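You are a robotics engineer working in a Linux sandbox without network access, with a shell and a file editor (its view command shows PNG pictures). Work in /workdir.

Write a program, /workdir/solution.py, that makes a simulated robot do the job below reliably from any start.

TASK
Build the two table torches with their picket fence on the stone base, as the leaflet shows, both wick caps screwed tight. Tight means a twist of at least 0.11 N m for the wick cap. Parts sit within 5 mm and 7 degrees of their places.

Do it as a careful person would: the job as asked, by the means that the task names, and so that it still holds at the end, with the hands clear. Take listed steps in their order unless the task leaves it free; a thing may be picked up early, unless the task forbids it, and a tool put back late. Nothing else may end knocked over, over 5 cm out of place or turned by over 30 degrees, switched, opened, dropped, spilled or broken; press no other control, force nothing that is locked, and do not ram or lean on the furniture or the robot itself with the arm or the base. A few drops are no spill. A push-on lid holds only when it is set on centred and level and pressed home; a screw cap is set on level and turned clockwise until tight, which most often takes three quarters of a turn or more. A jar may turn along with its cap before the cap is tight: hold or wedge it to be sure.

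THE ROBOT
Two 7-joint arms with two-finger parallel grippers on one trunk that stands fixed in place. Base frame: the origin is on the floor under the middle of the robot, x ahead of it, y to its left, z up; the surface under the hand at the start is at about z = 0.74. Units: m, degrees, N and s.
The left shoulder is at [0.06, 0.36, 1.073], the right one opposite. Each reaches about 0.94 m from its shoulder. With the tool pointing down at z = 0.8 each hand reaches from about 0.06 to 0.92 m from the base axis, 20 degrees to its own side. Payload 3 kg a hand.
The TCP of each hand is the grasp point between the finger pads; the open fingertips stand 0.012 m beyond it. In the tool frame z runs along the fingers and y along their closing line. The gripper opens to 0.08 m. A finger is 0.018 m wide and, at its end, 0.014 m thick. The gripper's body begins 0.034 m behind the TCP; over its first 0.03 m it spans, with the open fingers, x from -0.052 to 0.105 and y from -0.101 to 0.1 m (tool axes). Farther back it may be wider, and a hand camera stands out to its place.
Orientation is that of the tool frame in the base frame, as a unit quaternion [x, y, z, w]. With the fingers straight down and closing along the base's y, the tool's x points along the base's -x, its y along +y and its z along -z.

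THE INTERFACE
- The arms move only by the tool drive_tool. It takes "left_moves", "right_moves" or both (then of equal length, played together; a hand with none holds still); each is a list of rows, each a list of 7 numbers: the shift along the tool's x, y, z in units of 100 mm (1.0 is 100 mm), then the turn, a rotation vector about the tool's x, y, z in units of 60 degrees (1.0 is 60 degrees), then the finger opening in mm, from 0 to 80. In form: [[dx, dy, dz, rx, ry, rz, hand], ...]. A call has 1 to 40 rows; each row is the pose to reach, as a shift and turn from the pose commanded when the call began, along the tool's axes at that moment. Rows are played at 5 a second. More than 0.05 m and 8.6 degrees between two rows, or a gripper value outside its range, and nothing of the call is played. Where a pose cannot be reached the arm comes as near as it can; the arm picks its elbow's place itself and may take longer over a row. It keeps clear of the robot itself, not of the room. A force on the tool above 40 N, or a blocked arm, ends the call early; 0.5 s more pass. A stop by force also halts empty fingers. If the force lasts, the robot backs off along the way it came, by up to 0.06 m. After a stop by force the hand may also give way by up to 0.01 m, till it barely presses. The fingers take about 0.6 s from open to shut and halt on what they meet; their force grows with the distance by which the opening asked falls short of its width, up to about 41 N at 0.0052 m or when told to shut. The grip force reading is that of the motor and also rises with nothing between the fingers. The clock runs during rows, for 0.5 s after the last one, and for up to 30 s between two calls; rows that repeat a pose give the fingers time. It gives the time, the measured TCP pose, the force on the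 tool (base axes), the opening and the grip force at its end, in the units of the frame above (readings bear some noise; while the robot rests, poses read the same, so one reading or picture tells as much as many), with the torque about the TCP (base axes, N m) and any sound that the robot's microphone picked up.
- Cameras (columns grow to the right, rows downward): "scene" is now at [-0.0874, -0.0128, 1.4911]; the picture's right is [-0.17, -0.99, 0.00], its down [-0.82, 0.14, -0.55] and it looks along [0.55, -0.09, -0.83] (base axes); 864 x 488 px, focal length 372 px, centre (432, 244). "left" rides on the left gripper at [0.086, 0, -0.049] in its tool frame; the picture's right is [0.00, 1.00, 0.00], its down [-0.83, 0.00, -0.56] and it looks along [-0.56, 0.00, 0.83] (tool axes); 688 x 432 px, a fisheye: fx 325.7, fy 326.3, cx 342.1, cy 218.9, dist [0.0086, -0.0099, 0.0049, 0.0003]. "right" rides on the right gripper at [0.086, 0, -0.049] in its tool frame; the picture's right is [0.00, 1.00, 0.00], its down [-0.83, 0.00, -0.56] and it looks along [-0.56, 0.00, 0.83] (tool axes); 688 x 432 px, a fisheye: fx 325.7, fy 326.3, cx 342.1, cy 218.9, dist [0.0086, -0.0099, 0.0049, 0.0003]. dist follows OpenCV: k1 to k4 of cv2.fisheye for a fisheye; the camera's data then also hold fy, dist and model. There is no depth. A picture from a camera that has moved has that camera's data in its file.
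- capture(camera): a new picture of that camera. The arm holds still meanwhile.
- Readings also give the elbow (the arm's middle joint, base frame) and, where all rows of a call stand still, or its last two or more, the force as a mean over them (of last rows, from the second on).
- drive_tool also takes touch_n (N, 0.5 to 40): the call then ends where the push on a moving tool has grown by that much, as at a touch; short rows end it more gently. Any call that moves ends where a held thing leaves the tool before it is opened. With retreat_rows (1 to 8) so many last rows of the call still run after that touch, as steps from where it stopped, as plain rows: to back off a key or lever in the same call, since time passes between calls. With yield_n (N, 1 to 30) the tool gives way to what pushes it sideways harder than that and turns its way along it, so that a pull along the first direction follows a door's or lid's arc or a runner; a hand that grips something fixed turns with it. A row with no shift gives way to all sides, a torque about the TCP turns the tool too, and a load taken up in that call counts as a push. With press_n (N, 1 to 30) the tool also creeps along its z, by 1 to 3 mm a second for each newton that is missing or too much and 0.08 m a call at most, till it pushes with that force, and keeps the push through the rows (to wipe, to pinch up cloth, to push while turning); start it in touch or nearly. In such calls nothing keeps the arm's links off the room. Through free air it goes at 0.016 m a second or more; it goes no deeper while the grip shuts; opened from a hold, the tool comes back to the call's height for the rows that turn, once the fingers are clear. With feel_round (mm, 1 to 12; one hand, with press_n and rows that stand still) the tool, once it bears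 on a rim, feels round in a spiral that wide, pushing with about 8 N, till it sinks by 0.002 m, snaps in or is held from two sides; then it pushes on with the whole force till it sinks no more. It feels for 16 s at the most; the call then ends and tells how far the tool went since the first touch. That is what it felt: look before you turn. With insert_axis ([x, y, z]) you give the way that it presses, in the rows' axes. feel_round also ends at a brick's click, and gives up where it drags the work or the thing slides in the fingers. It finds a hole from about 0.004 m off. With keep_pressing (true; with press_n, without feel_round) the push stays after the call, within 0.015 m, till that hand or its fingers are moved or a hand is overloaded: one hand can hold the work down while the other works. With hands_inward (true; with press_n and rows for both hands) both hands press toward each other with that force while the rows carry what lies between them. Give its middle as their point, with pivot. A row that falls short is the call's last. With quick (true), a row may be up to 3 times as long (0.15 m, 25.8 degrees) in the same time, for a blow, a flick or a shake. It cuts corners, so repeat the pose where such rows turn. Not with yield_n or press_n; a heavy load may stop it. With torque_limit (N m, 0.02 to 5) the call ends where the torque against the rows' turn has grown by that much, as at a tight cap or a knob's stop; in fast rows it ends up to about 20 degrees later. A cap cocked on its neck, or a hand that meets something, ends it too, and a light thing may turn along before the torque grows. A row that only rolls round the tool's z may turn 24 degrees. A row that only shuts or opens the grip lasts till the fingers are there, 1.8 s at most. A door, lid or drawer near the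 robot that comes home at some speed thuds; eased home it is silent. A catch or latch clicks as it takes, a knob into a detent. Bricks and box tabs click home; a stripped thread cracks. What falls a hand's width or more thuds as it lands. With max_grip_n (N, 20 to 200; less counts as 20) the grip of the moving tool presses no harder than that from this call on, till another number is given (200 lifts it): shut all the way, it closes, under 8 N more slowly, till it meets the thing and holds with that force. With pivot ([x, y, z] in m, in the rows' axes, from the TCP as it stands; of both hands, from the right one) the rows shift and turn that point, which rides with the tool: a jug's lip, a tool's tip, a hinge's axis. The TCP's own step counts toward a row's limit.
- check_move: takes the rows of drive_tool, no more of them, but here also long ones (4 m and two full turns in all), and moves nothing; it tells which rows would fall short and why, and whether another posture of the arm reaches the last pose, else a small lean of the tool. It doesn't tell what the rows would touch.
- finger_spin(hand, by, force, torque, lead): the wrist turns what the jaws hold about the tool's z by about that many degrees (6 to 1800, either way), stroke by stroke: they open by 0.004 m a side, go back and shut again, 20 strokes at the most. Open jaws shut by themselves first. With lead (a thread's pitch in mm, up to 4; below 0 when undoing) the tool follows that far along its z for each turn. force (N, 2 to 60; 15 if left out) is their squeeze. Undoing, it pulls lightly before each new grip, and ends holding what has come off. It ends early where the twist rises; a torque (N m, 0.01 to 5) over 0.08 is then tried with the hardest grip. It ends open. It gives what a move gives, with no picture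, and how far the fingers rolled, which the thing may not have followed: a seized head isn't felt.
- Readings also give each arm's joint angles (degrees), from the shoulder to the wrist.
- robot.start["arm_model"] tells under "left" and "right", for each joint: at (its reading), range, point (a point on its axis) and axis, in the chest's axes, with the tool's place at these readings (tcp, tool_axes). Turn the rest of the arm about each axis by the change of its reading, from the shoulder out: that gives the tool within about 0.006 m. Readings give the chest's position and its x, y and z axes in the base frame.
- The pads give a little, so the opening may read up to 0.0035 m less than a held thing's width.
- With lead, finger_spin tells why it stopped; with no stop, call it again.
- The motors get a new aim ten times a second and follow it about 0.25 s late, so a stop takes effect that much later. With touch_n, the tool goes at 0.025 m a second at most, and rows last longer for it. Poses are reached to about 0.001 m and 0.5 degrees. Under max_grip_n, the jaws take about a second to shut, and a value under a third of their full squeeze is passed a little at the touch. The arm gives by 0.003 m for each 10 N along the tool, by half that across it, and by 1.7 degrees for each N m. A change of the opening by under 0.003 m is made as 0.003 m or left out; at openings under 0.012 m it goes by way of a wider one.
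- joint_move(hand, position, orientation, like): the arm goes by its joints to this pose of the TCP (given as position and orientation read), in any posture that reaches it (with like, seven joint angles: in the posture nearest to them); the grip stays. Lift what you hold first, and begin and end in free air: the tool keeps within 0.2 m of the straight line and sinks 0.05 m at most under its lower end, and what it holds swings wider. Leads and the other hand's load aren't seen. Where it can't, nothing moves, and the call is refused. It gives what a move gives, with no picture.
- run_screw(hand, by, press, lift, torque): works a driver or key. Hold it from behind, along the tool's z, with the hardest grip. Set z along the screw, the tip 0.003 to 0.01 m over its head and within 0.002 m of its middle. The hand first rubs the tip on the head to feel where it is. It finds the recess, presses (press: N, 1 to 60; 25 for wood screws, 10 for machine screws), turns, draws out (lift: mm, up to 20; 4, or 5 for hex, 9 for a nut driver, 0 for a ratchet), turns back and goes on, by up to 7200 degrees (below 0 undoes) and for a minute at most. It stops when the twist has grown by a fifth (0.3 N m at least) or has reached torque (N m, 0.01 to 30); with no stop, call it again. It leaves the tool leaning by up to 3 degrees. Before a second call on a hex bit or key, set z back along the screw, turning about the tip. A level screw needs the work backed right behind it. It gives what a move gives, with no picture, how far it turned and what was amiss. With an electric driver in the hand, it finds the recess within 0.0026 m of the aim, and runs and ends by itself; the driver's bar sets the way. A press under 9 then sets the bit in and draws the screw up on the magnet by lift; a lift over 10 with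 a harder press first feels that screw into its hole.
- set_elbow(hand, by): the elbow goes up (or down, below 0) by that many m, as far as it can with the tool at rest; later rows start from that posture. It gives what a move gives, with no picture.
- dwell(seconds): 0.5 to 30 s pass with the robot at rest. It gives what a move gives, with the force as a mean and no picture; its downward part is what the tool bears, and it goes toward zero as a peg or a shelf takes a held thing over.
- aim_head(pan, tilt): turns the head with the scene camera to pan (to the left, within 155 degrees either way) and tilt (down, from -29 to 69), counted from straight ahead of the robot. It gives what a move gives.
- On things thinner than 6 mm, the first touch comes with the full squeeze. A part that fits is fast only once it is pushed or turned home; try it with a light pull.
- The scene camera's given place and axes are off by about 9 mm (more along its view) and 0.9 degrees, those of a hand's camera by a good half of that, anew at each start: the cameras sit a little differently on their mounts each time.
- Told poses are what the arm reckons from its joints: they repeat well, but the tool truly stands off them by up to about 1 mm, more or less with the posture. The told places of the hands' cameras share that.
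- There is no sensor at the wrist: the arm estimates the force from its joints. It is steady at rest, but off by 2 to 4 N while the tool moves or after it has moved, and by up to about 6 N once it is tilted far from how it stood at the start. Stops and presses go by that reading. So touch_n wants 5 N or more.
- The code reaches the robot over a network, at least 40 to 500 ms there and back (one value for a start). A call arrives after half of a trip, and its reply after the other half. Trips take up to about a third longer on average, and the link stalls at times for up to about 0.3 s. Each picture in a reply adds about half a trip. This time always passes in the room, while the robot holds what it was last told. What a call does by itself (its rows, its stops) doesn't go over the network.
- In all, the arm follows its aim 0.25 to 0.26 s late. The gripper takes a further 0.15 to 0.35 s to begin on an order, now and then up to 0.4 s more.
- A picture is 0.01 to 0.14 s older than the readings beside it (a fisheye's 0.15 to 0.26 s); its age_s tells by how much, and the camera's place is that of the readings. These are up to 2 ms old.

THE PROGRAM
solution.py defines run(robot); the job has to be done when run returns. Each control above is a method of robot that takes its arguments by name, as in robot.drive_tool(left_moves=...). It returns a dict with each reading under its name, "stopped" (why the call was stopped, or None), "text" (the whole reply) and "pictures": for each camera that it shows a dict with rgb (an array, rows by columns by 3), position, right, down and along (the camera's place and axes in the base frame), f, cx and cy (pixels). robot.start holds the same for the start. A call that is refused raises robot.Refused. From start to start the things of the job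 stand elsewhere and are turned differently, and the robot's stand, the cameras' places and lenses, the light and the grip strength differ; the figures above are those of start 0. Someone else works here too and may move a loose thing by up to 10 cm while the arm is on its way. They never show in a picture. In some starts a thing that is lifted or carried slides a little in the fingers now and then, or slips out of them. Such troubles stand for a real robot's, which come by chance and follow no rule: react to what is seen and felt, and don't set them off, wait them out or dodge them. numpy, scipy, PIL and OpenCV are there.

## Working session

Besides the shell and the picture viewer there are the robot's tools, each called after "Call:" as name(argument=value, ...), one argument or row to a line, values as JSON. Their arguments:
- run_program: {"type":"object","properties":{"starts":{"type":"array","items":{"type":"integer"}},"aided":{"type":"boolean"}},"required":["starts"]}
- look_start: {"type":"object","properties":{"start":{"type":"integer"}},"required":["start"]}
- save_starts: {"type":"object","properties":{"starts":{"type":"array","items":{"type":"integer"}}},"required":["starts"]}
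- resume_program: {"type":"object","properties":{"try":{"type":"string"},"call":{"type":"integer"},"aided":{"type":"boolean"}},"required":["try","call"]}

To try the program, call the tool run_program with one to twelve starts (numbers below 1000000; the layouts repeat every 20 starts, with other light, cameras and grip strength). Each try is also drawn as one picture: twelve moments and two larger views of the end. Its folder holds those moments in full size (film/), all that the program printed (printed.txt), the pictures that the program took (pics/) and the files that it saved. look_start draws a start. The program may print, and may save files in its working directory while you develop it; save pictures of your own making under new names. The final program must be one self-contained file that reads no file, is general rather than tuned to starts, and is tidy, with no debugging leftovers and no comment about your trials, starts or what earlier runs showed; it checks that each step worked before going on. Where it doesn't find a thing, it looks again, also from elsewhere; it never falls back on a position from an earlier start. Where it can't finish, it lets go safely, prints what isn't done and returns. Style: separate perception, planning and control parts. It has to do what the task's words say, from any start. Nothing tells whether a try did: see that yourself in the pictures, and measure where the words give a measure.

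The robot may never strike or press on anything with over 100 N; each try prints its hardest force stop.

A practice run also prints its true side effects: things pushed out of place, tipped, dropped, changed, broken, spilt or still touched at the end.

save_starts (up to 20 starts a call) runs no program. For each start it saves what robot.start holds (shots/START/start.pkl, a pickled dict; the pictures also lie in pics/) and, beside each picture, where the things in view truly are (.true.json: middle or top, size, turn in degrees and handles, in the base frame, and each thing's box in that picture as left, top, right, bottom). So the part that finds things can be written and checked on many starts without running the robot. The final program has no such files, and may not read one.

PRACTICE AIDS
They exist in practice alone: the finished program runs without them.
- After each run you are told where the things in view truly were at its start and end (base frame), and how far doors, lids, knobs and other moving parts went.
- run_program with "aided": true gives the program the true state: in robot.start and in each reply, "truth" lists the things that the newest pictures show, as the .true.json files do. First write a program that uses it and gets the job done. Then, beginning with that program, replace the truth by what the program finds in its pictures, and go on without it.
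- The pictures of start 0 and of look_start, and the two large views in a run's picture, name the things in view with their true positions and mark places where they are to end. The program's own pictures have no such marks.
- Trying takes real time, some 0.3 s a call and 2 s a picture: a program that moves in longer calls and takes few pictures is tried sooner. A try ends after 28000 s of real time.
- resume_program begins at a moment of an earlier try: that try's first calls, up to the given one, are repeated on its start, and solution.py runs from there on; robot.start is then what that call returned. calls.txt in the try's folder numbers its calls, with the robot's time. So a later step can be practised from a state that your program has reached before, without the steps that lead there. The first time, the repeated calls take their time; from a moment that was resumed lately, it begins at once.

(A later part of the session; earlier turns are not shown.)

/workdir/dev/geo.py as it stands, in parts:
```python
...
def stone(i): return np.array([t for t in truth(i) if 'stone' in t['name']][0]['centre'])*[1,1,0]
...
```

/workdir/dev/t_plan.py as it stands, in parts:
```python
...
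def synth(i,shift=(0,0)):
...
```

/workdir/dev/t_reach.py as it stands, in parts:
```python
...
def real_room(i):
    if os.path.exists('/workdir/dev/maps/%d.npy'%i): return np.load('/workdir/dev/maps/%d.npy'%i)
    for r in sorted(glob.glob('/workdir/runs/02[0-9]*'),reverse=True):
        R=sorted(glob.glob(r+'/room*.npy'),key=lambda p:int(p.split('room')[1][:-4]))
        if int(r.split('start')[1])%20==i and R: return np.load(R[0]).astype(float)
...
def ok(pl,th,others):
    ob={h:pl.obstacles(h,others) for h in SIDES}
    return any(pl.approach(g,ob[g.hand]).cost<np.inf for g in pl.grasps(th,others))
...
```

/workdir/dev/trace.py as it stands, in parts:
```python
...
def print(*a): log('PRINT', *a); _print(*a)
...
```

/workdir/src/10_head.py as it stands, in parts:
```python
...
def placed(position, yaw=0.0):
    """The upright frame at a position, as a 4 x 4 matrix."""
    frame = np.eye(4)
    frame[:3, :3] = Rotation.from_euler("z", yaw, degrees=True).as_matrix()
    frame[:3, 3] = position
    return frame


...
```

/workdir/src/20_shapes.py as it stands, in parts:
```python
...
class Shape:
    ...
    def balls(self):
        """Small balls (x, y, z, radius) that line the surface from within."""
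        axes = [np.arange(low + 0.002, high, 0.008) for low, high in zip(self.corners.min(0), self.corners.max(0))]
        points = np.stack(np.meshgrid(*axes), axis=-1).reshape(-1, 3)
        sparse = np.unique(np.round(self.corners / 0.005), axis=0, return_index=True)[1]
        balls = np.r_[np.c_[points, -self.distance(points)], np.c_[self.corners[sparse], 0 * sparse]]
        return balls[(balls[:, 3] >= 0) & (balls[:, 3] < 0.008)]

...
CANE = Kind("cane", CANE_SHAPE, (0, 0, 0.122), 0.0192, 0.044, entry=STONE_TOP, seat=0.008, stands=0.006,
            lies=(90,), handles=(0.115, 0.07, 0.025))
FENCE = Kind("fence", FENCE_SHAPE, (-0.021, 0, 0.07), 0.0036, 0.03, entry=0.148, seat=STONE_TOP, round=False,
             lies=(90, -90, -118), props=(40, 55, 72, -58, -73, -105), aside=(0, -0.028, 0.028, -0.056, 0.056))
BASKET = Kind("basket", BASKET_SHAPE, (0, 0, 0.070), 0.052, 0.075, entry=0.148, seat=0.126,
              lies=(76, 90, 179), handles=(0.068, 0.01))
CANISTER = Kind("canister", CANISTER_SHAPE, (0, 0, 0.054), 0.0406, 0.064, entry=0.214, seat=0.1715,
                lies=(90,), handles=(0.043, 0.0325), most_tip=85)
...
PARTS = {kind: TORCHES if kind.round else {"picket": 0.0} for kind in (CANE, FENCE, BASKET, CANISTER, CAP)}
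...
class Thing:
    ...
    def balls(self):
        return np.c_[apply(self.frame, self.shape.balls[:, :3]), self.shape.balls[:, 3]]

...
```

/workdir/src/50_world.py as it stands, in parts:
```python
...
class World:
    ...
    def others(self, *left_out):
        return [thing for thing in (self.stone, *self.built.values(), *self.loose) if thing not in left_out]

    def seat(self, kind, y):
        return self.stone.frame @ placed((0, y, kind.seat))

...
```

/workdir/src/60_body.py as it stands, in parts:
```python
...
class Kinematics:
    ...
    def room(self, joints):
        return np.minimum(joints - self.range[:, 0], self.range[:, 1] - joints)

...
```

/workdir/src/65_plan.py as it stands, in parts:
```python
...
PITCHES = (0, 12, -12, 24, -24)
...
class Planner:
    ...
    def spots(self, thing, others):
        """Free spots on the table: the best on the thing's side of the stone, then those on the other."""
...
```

```bash
cd /workdir/dev && cat > t_far.py <<'E'
import sys; A=sys.argv[1:]; sys.argv=['x','1']
from t_reach import *
WIDE=(*PITCHES,36,-36,45,-45)
for i in map(int,A):
    w,pl=synth(i); c=w.stone.place; w.room=real_room(i); t0=time.time()
    built=[w.stone]+[Thing(q,w.seat(q,a)) for q in (CANE,FENCE,BASKET) for a in PARTS[q].values()]
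    th=[t for t in w.loose if t.kind is CANISTER][0]
    print('layout',i,c*100,'spots',[tuple(np.round((s-c[:2])*100).astype(int).tolist()) for s in list(pl.spots(Thing(CANISTER,placed(c+(.17,-.05,0))),[o for o in w.others() if o is not th]))[:7]])
    for dx in (.26,.22,.18,.14,.10):
        s=''
        for dy in np.arange(.1,-.5,-.05):
            th=Thing(CANISTER,placed(c+(dx,dy,0)))
            if cdist(th.balls()[:,:2],w.room[w.room[:,2]<.8,:2]).min()<.005: s+=' #'; continue
            if ok(pl,th,built): s+=' .'; continue
            P=lib.PITCHES; lib.PITCHES=WIDE; a=ok(pl,th,built); lib.PITCHES=P
            s+=' w' if a else ' X'
        print('%.2f'%dx,s,'%.0fs'%(time.time()-t0),flush=True)
E
(timeout 100 python3 t_far.py 4 9 > o1.txt 2>&1 &  timeout 100 python3 t_far.py 1 15 > o2.txt 2>&1; wait); cat o1.txt o2.txt
```

```text
layout 4 [60.  3. 74.] spots [(14, -38), (6, -39), (16, -32), (14, -15), (0, -34), (-2, -40), (13, -8)]
0.26  X X X # # # # # # # # # 10s
0.22  X X X # # # # # . . . w 37s
layout 1 [45.  3. 74.] spots [(3, -38), (-4, -35), (-6, -41), (-12, -36), (-5, -28), (8, -35), (15, -14)]
0.26  X X # # # # # # # # # # 36s
```

Call:
run_program(
  starts=[1000,1002,1005,1006,1008],
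)

```text
start 1000: the program ran to its end; ended at 788 s after 300 calls; force stops 0; side effects: none; picture: runs/039_start1000/film.png
truly, at the start (base frame, m): small picket fence middle [0.316, 0.067, 0.779], turned -76.0 degrees; bamboo cane middle [0.398, 0.288, 0.816], turned -88.0 degrees; torch basket middle [0.321, 0.275, 0.784], turned -9.0 degrees; torch canister middle [0.552, -0.244, 0.773], turned -41.0 degrees; bamboo cane middle [0.401, 0.224, 0.816], turned -88.0 degrees; torch basket middle [0.541, 0.221, 0.784], turned 168.0 degrees; torch canister middle [0.376, -0.29, 0.773], turned 103.0 degrees; wick cap middle [0.359, -0.41, 0.756], turned 6.0 degrees; wick cap middle [0.492, -0.394, 0.756], turned 177.0 degrees; leaflet middle [0.729, -0.26, 0.873], turned -87.0 degrees; pink rugby ball middle [0.6, 0.36, 0.796], turned -87.0 degrees; cane holder middle [0.399, 0.256, 0.755], turned -88.0 degrees; torch base stone middle [0.45, -0.02, 0.758], turned -90.0 degrees
truly, at the end (base frame, m): small picket fence middle [0.447, -0.019, 0.815], turned -90.0 degrees; bamboo cane middle [0.45, -0.09, 0.818], turned -86.0 degrees; torch basket middle [0.45, -0.09, 0.91], turned -24.0 degrees; torch canister middle [0.451, 0.049, 0.944], turned -41.0 degrees; bamboo cane middle [0.45, 0.05, 0.818], turned -32.0 degrees; torch basket middle [0.451, 0.05, 0.91], turned 122.0 degrees; torch canister middle [0.45, -0.09, 0.944], turned -138.0 degrees; wick cap middle [0.45, -0.09, 0.983], turned 6.0 degrees; wick cap middle [0.451, 0.049, 0.983], turned 176.0 degrees; pink rugby ball middle [0.6, 0.36, 0.796], turned -87.0 degrees; cane holder middle [0.399, 0.256, 0.755], turned -88.0 degrees; leaflet middle [0.729, -0.26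, 0.873], turned -87.0 degrees
Both torches are built and their caps are tight.

start 1002: the program ran to its end; ended at 1104 s after 441 calls; force stops 0; side effects: none; picture: runs/039_start1002/film.png
truly, at the start (base frame, m): small picket fence middle [0.499, 0.037, 0.779], turned -86.0 degrees; bamboo cane middle [0.576, 0.343, 0.816], turned -75.0 degrees; torch basket middle [0.467, 0.247, 0.784], turned -113.0 degrees; torch canister middle [0.54, -0.204, 0.773], turned -143.0 degrees; bamboo cane middle [0.592, 0.281, 0.816], turned -75.0 degrees; torch basket middle [0.498, 0.47, 0.784], turned 70.0 degrees; torch canister middle [0.534, -0.311, 0.773], turned -3.0 degrees; wick cap middle [0.696, -0.211, 0.756], turned 167.0 degrees; wick cap middle [0.614, -0.194, 0.756], turned -146.0 degrees; cane holder middle [0.584, 0.312, 0.755], turned -75.0 degrees; pink rugby ball middle [0.75, 0.41, 0.796], turned -87.0 degrees; torch base stone middle [0.6, 0.03, 0.758], turned -90.0 degrees; leaflet middle [0.911, -0.264, 0.873], turned -104.0 degrees
truly, at the end (base frame, m): small picket fence middle [0.597, 0.03, 0.815], turned -90.0 degrees; bamboo cane middle [0.6, -0.04, 0.818], turned -79.0 degrees; torch basket middle [0.599, 0.101, 0.91], turned -112.0 degrees; torch canister middle [0.6, -0.039, 0.944], turned -143.0 degrees; bamboo cane middle [0.6, 0.1, 0.818], turned -11.0 degrees; torch basket middle [0.6, -0.039, 0.91], turned 89.0 degrees; torch canister middle [0.599, 0.1, 0.944], turned -48.0 degrees; wick cap middle [0.599, 0.1, 0.983], turned 167.0 degrees; wick cap middle [0.6, -0.039, 0.983], turned 165.0 degrees; cane holder middle [0.584, 0.312, 0.755], turned -75.0 degrees; pink rugby ball middle [0.75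, 0.41, 0.796], turned -87.0 degrees; leaflet middle [0.911, -0.264, 0.873], turned -104.0 degrees
Trying to fit the right basket: stopped in row 6 (left hand): the held thing left the tool; the commanded pose is now the measured one.
Trying to fit the right basket: the basket is no longer where it was.
Trying to fit the right basket: the basket is no longer where it was.
Trying to fit the right cap: the cap is no longer where it was.
Both torches are built and their caps are tight.

start 1005: the program ran to its end; ended at 788 s after 300 calls; force stops 0; side effects: none; picture: runs/039_start1005/film.png
truly, at the start (base frame, m): small picket fence middle [0.317, -0.017, 0.779], turned -83.0 degrees; bamboo cane middle [0.57, 0.193, 0.816], turned -76.0 degrees; torch basket middle [0.469, 0.385, 0.784], turned 37.0 degrees; torch canister middle [0.449, -0.251, 0.773], turned -29.0 degrees; bamboo cane middle [0.586, 0.131, 0.816], turned -76.0 degrees; torch basket middle [0.398, 0.228, 0.784], turned -69.0 degrees; torch canister middle [0.521, -0.294, 0.773], turned -91.0 degrees; wick cap middle [0.545, -0.159, 0.756], turned 35.0 degrees; wick cap middle [0.385, -0.326, 0.756], turned -141.0 degrees; pink rugby ball middle [0.6, 0.36, 0.796], turned -87.0 degrees; leaflet middle [0.741, -0.314, 0.873], turned -85.0 degrees; cane holder middle [0.578, 0.162, 0.755], turned -76.0 degrees; torch base stone middle [0.45, -0.02, 0.758], turned -90.0 degrees
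truly, at the end (base frame, m): small picket fence middle [0.448, -0.02, 0.815], turned -90.0 degrees; bamboo cane middle [0.45, -0.089, 0.818], turned -105.0 degrees; torch basket middle [0.45, -0.089, 0.91], turned 52.0 degrees; torch canister middle [0.449, -0.089, 0.944], turned -29.0 degrees; bamboo cane middle [0.45, 0.05, 0.818], turned -123.0 degrees; torch basket middle [0.45, 0.05, 0.91], turned -55.0 degrees; torch canister middle [0.45, 0.049, 0.944], turned -92.0 degrees; wick cap middle [0.45, 0.049, 0.983], turned 34.0 degrees; wick cap middle [0.449, -0.089, 0.983], turned -140.0 degrees; pink rugby ball middle [0.6, 0.36, 0.796], turned -87.0 degrees; leaflet middle [0.741, -0.314, 0.873], turned -85.0 degrees; cane holder middle [0.578, 0.162, 0.755], turned -76.0 degrees
Both torches are built and their caps are tight.

start 1006: the program ran to its end; ended at 792 s after 298 calls; force stops 0; side effects: none; picture: runs/039_start1006/film.png
truly, at the start (base frame, m): small picket fence middle [0.48, -0.018, 0.779], turned -84.0 degrees; bamboo cane middle [0.603, 0.275, 0.816], turned -82.0 degrees; torch basket middle [0.468, 0.227, 0.784], turned 69.0 degrees; torch canister middle [0.549, -0.22, 0.773], turned 161.0 degrees; bamboo cane middle [0.611, 0.212, 0.816], turned -82.0 degrees; torch basket middle [0.552, 0.419, 0.784], turned -70.0 degrees; torch canister middle [0.444, -0.253, 0.773], turned -42.0 degrees; wick cap middle [0.628, -0.235, 0.756], turned 158.0 degrees; wick cap middle [0.512, -0.309, 0.756], turned 49.0 degrees; torch base stone middle [0.6, 0.03, 0.758], turned -90.0 degrees; leaflet middle [0.838, -0.267, 0.873], turned -79.0 degrees; cane holder middle [0.607, 0.244, 0.755], turned -82.0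 degrees
truly, at the end (base frame, m): small picket fence middle [0.598, 0.029, 0.815], turned -90.0 degrees; bamboo cane middle [0.6, -0.04, 0.818], turned -82.0 degrees; torch basket middle [0.601, 0.099, 0.91], turned 70.0 degrees; torch canister middle [0.602, 0.099, 0.944], turned 160.0 degrees; bamboo cane middle [0.6, 0.1, 0.818], turned -24.0 degrees; torch basket middle [0.6, -0.041, 0.91], turned -41.0 degrees; torch canister middle [0.601, -0.04, 0.944], turned -43.0 degrees; wick cap middle [0.602, 0.099, 0.983], turned 157.0 degrees; wick cap middle [0.601, -0.04, 0.983], turned 19.0 degrees; pink rugby ball middle [0.75, 0.41, 0.796], turned -87.0 degrees; cane holder middle [0.607, 0.244, 0.755], turned -82.0 degrees; leaflet middle [0.838, -0.267, 0.873], turned -79.0 degrees
Both torches are built and their caps are tight.

start 1008: the program ran to its end; ended at 767 s after 299 calls; force stops 0; side effects: none; picture: runs/039_start1008/film.png
truly, at the start (base frame, m): small picket fence middle [0.409, -0.089, 0.779], turned -97.0 degrees; bamboo cane middle [0.441, 0.238, 0.816], turned -106.0 degrees; torch basket middle [0.531, 0.289, 0.784], turned 57.0 degrees; torch canister middle [0.376, -0.273, 0.773], turned -90.0 degrees; bamboo cane middle [0.423, 0.176, 0.816], turned -106.0 degrees; torch basket middle [0.533, 0.435, 0.784], turned 36.0 degrees; torch canister middle [0.585, -0.232, 0.773], turned 48.0 degrees; wick cap middle [0.463, -0.233, 0.756], turned 180.0 degrees; wick cap middle [0.503, -0.289, 0.756], turned 65.0 degrees; cane holder middle [0.432, 0.207, 0.755], turned -106.0 degrees; torch base stone middle [0.55, 0.03, 0.758], turned -90.0 degrees; pink rugby ball middle [0.7, 0.41, 0.796],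 turned -87.0 degrees; leaflet middle [0.803, -0.182, 0.873], turned -98.0 degrees
truly, at the end (base frame, m): small picket fence middle [0.548, 0.03, 0.815], turned -90.0 degrees; bamboo cane middle [0.55, 0.1, 0.818], turned -166.0 degrees; torch basket middle [0.55, 0.099, 0.91], turned 56.0 degrees; torch canister middle [0.549, -0.04, 0.944], turned -90.0 degrees; bamboo cane middle [0.55, -0.04, 0.818], turned -104.0 degrees; torch basket middle [0.549, -0.04, 0.91], turned 37.0 degrees; torch canister middle [0.549, 0.099, 0.944], turned 48.0 degrees; wick cap middle [0.549, 0.099, 0.983], turned -160.0 degrees; wick cap middle [0.549, -0.04, 0.983], turned 52.0 degrees; pink rugby ball middle [0.7, 0.41, 0.796], turned -87.0 degrees; leaflet middle [0.803, -0.182, 0.873], turned -98.0 degrees; cane holder middle [0.432, 0.207, 0.755], turned -106.0 degrees
Both torches are built and their caps are tight.
```

View /workdir/runs/039_start1002/film.png

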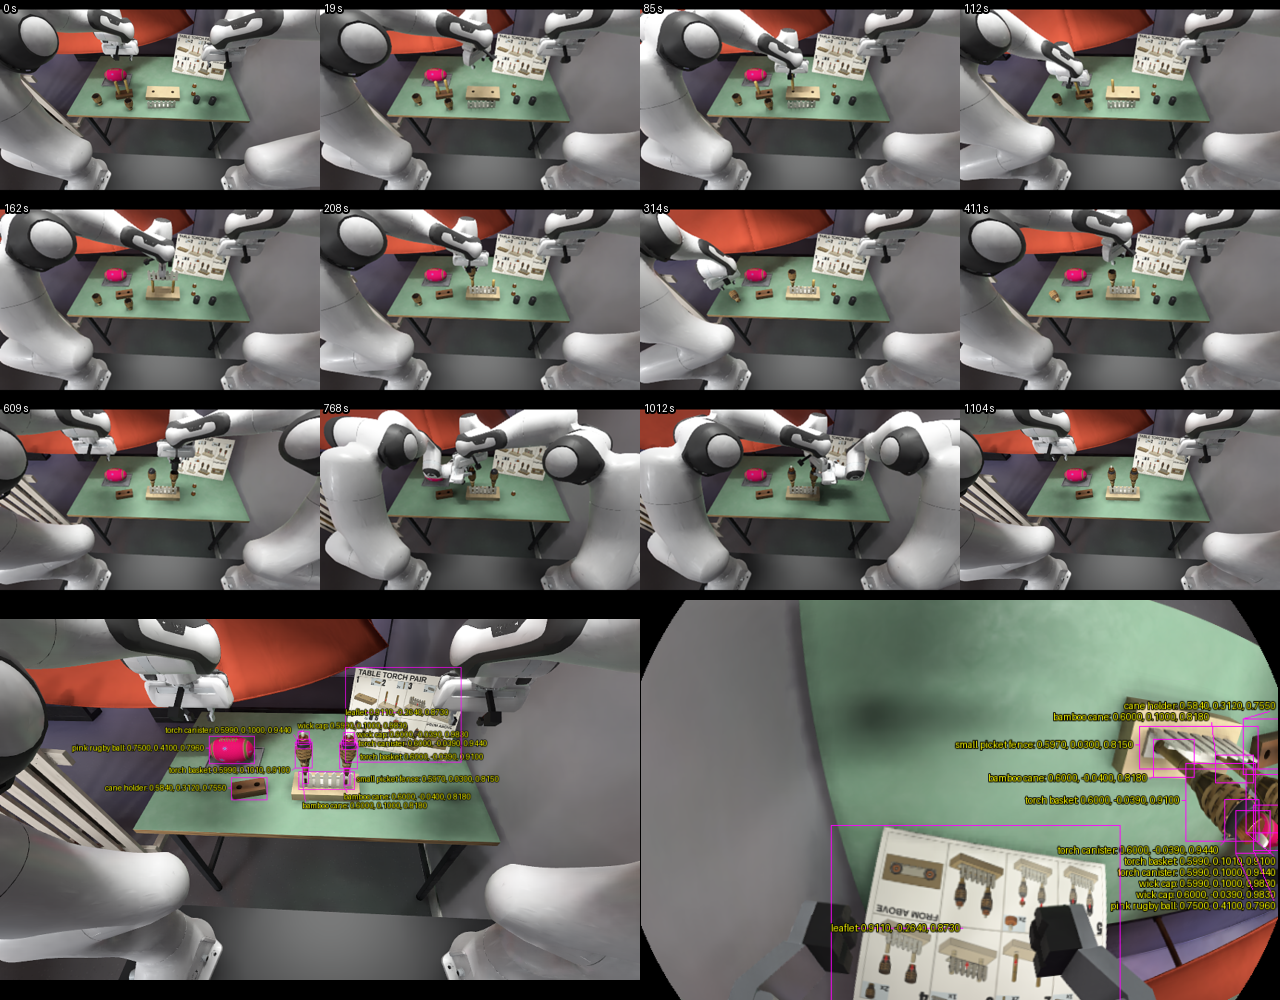

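Call:
run_program(
  starts=[1011,1013,1014,1017,1018],
)

```text
start 1011: the program ran to its end; ended at 797 s after 317 calls; force stops 0; side effects: none; picture: runs/040_start1011/film.png
truly, at the start (base frame, m): small picket fence middle [0.417, -0.028, 0.779], turned -88.0 degrees; bamboo cane middle [0.657, 0.146, 0.816], turned -75.0 degrees; torch basket middle [0.401, 0.199, 0.784], turned -95.0 degrees; torch canister middle [0.488, -0.251, 0.773], turned -94.0 degrees; bamboo cane middle [0.674, 0.085, 0.816], turned -75.0 degrees; torch basket middle [0.517, 0.312, 0.784], turned 50.0 degrees; torch canister middle [0.558, -0.283, 0.773], turned -138.0 degrees; wick cap middle [0.588, -0.196, 0.756], turned -179.0 degrees; wick cap middle [0.426, -0.168, 0.756], turned 64.0 degrees; pink rugby ball middle [0.7, 0.36, 0.796], turned -87.0 degrees; cane holder middle [0.666, 0.116, 0.755], turned -75.0 degrees; torch base stone middle [0.55, -0.02, 0.758], turned -90.0 degrees; leaflet middle [0.823, -0.203, 0.873], turned -89.0 degrees
truly, at the end (base frame, m): small picket fence middle [0.548, -0.02, 0.815], turned -90.0 degrees; bamboo cane middle [0.55, -0.09, 0.818], turned -93.0 degrees; torch basket middle [0.55, 0.049, 0.91], turned -94.0 degrees; torch canister middle [0.55, -0.089, 0.944], turned -95.0 degrees; bamboo cane middle [0.55, 0.049, 0.818], turned -124.0 degrees; torch basket middle [0.551, -0.09, 0.91], turned 50.0 degrees; torch canister middle [0.55, 0.049, 0.944], turned -138.0 degrees; wick cap middle [0.55, 0.049, 0.983], turned 97.0 degrees; wick cap middle [0.55, -0.089, 0.983], turned 64.0 degrees; pink rugby ball middle [0.7, 0.36, 0.796], turned -87.0 degrees; leaflet middle [0.823, -0.203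, 0.873], turned -89.0 degrees; cane holder middle [0.665, 0.115, 0.755], turned -75.0 degrees
Both torches are built and their caps are tight.

start 1013: the program ran to its end; ended at 904 s after 331 calls; force stops 0; side effects: none; picture: runs/040_start1013/film.png
truly, at the start (base frame, m): small picket fence middle [0.427, -0.068, 0.779], turned -100.0 degrees; bamboo cane middle [0.532, 0.285, 0.816], turned -113.0 degrees; torch basket middle [0.671, 0.112, 0.784], turned -31.0 degrees; torch canister middle [0.644, -0.21, 0.773], turned 82.0 degrees; bamboo cane middle [0.507, 0.226, 0.816], turned -113.0 degrees; torch basket middle [0.554, 0.387, 0.784], turned 180.0 degrees; torch canister middle [0.517, -0.261, 0.773], turned 4.0 degrees; wick cap middle [0.524, -0.145, 0.756], turned -2.0 degrees; wick cap middle [0.667, -0.139, 0.756], turned 154.0 degrees; cane holder middle [0.519, 0.256, 0.755], turned -113.0 degrees; pink rugby ball middle [0.7, 0.41, 0.796], turned -87.0 degrees; leaflet middle [0.835, -0.243, 0.873], turned -93.0 degrees; torch base stone middle [0.55, 0.03, 0.758], turned -90.0 degrees
truly, at the end (base frame, m): small picket fence middle [0.547, 0.03, 0.815], turned -90.0 degrees; bamboo cane middle [0.55, 0.1, 0.818], turned -161.0 degrees; torch basket middle [0.551, 0.1, 0.91], turned -62.0 degrees; torch canister middle [0.552, 0.1, 0.944], turned 83.0 degrees; bamboo cane middle [0.55, -0.04, 0.818], turned -112.0 degrees; torch basket middle [0.55, -0.04, 0.91], turned 180.0 degrees; torch canister middle [0.55, -0.039, 0.944], turned 6.0 degrees; wick cap middle [0.552, 0.1, 0.983], turned -58.0 degrees; wick cap middle [0.55, -0.039, 0.983], turned 172.0 degrees; pink rugby ball middle [0.7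, 0.41, 0.796], turned -87.0 degrees; cane holder middle [0.519, 0.255, 0.755], turned -113.0 degrees; leaflet middle [0.835, -0.243, 0.873], turned -93.0 degrees
Trying to fit the picket fence: stopped in row 5 (right hand): the held thing left the tool; the commanded pose is now the measured one.
Both torches are built and their caps are tight.

start 1014: the program ran to its end; ended at 977 s after 419 calls; force stops 0; side effects: none; picture: runs/040_start1014/film.png
truly, at the start (base frame, m): small picket fence middle [0.482, -0.091, 0.779], turned -82.0 degrees; bamboo cane middle [0.641, 0.263, 0.816], turned -58.0 degrees; torch basket middle [0.603, 0.395, 0.784], turned 157.0 degrees; torch canister middle [0.615, -0.298, 0.773], turned -16.0 degrees; bamboo cane middle [0.675, 0.209, 0.816], turned -58.0 degrees; torch basket middle [0.503, 0.374, 0.784], turned 18.0 degrees; torch canister middle [0.606, -0.222, 0.773], turned 52.0 degrees; wick cap middle [0.506, -0.262, 0.756], turned -66.0 degrees; wick cap middle [0.448, -0.301, 0.756], turned 68.0 degrees; cane holder middle [0.658, 0.236, 0.755], turned -58.0 degrees; torch base stone middle [0.6, 0.03, 0.758], turned -90.0 degrees; leaflet middle [0.904, -0.251, 0.873], turned -99.0 degrees; pink rugby ball middle [0.75, 0.41, 0.796], turned -87.0 degrees
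truly, at the end (base frame, m): small picket fence middle [0.598, 0.03, 0.815], turned -90.0 degrees; bamboo cane middle [0.6, -0.04, 0.818], turned -56.0 degrees; torch basket middle [0.601, -0.04, 0.91], turned 134.0 degrees; torch canister middle [0.599, 0.099, 0.944], turned -84.0 degrees; bamboo cane middle [0.6, 0.1, 0.818], turned -34.0 degrees; torch basket middle [0.6, 0.1, 0.91], turned 15.0 degrees; torch canister middle [0.6, -0.04, 0.944], turned 24.0 degrees; wick cap middle [0.6, -0.04, 0.983], turned -66.0 degrees; wick cap middle [0.599, 0.099, 0.983], turned 59.0 degrees; pink rugby ball middle [0.75, 0.41, 0.796], turned -87.0 degrees; cane holder middle [0.658, 0.236, 0.755], turned -58.0 degrees; leaflet middle [0.904, -0.251, 0.873], turned -99.0 degrees
Trying to fit the right basket: the basket is no longer where it was.
Trying to fit the right canister: stopped in row 5 (right hand): the held thing left the tool; the commanded pose is now the measured one.
Trying to fit the right canister: stopped in row 16 (right hand): the held thing left the tool; the commanded pose is now the measured one.
Both torches are built and their caps are tight.

start 1017: the program ran to its end; ended at 895 s after 302 calls; force stops 0; side effects: none; picture: runs/040_start1017/film.png
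truly, at the start (base frame, m): small picket fence middle [0.381, -0.097, 0.779], turned 79.0 degrees; bamboo cane middle [0.485, 0.357, 0.816], turned -89.0 degrees; torch basket middle [0.66, 0.175, 0.784], turned -58.0 degrees; torch canister middle [0.571, -0.279, 0.773], turned -95.0 degrees; bamboo cane middle [0.487, 0.293, 0.816], turned -89.0 degrees; torch basket middle [0.393, 0.315, 0.784], turned 150.0 degrees; torch canister middle [0.437, -0.358, 0.773], turned 116.0 degrees; wick cap middle [0.539, -0.138, 0.756], turned -28.0 degrees; wick cap middle [0.508, -0.257, 0.756], turned 24.0 degrees; leaflet middle [0.738, -0.231, 0.873], turned -84.0 degrees; pink rugby ball middle [0.65, 0.41, 0.796], turned -87.0 degrees; cane holder middle [0.486, 0.325, 0.755], turned -89.0 degrees; torch base stone middle [0.5, 0.03, 0.758], turned -90.0 degrees
truly, at the end (base frame, m): small picket fence middle [0.498, 0.031, 0.815], turned -90.0 degrees; bamboo cane middle [0.5, -0.04, 0.818], turned -82.0 degrees; torch basket middle [0.501, 0.099, 0.91], turned -103.0 degrees; torch canister middle [0.5, 0.099, 0.944], turned -110.0 degrees; bamboo cane middle [0.5, 0.099, 0.818], turned -12.0 degrees; torch basket middle [0.501, -0.04, 0.91], turned 135.0 degrees; torch canister middle [0.5, -0.04, 0.944], turned 71.0 degrees; wick cap middle [0.5, 0.099, 0.983], turned -117.0 degrees; wick cap middle [0.5, -0.04, 0.983], turned 25.0 degrees; pink rugby ball middle [0.65, 0.41, 0.796], turned -87.0 degrees; cane holder middle [0.486, 0.325, 0.755], turned -89.0 degrees; leaflet middle [0.738, -0.231, 0.873], turned -84.0 degrees
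Both torches are built and their caps are tight.

start 1018: the program ran to its end; ended at 843 s after 302 calls; force stops 0; side effects: none; picture: runs/040_start1018/film.png
truly, at the start (base frame, m): small picket fence middle [0.637, -0.007, 0.779], turned -99.0 degrees; bamboo cane middle [0.76, 0.267, 0.816], turned -76.0 degrees; torch basket middle [0.624, 0.199, 0.784], turned 130.0 degrees; torch canister middle [0.73, -0.271, 0.773], turned 24.0 degrees; bamboo cane middle [0.775, 0.205, 0.816], turned -76.0 degrees; torch basket middle [0.632, 0.297, 0.784], turned 2.0 degrees; torch canister middle [0.596, -0.256, 0.773], turned -98.0 degrees; wick cap middle [0.723, -0.199, 0.756], turned 39.0 degrees; wick cap middle [0.642, -0.181, 0.756], turned 178.0 degrees; torch base stone middle [0.75, -0.02, 0.758], turned -90.0 degrees; cane holder middle [0.768, 0.236, 0.755], turned -76.0 degrees
truly, at the end (base frame, m): small picket fence middle [0.748, -0.02, 0.815], turned -90.0 degrees; bamboo cane middle [0.75, 0.049, 0.818], turned -56.0 degrees; torch basket middle [0.75, 0.049, 0.91], turned 86.0 degrees; torch canister middle [0.749, -0.09, 0.944], turned 53.0 degrees; bamboo cane middle [0.75, -0.09, 0.818], turned -78.0 degrees; torch basket middle [0.75, -0.09, 0.91], turned 15.0 degrees; torch canister middle [0.751, 0.05, 0.944], turned -98.0 degrees; wick cap middle [0.751, 0.05, 0.983], turned -36.0 degrees; wick cap middle [0.749, -0.09, 0.983], turned 176.0 degrees; cane holder middle [0.768, 0.236, 0.755], turned -76.0 degrees
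Both torches are built and their caps are tight.
```

```bash
cd /workdir; diff solution.py dev/final_038.py && echo unchanged
```

```text
unchanged
```

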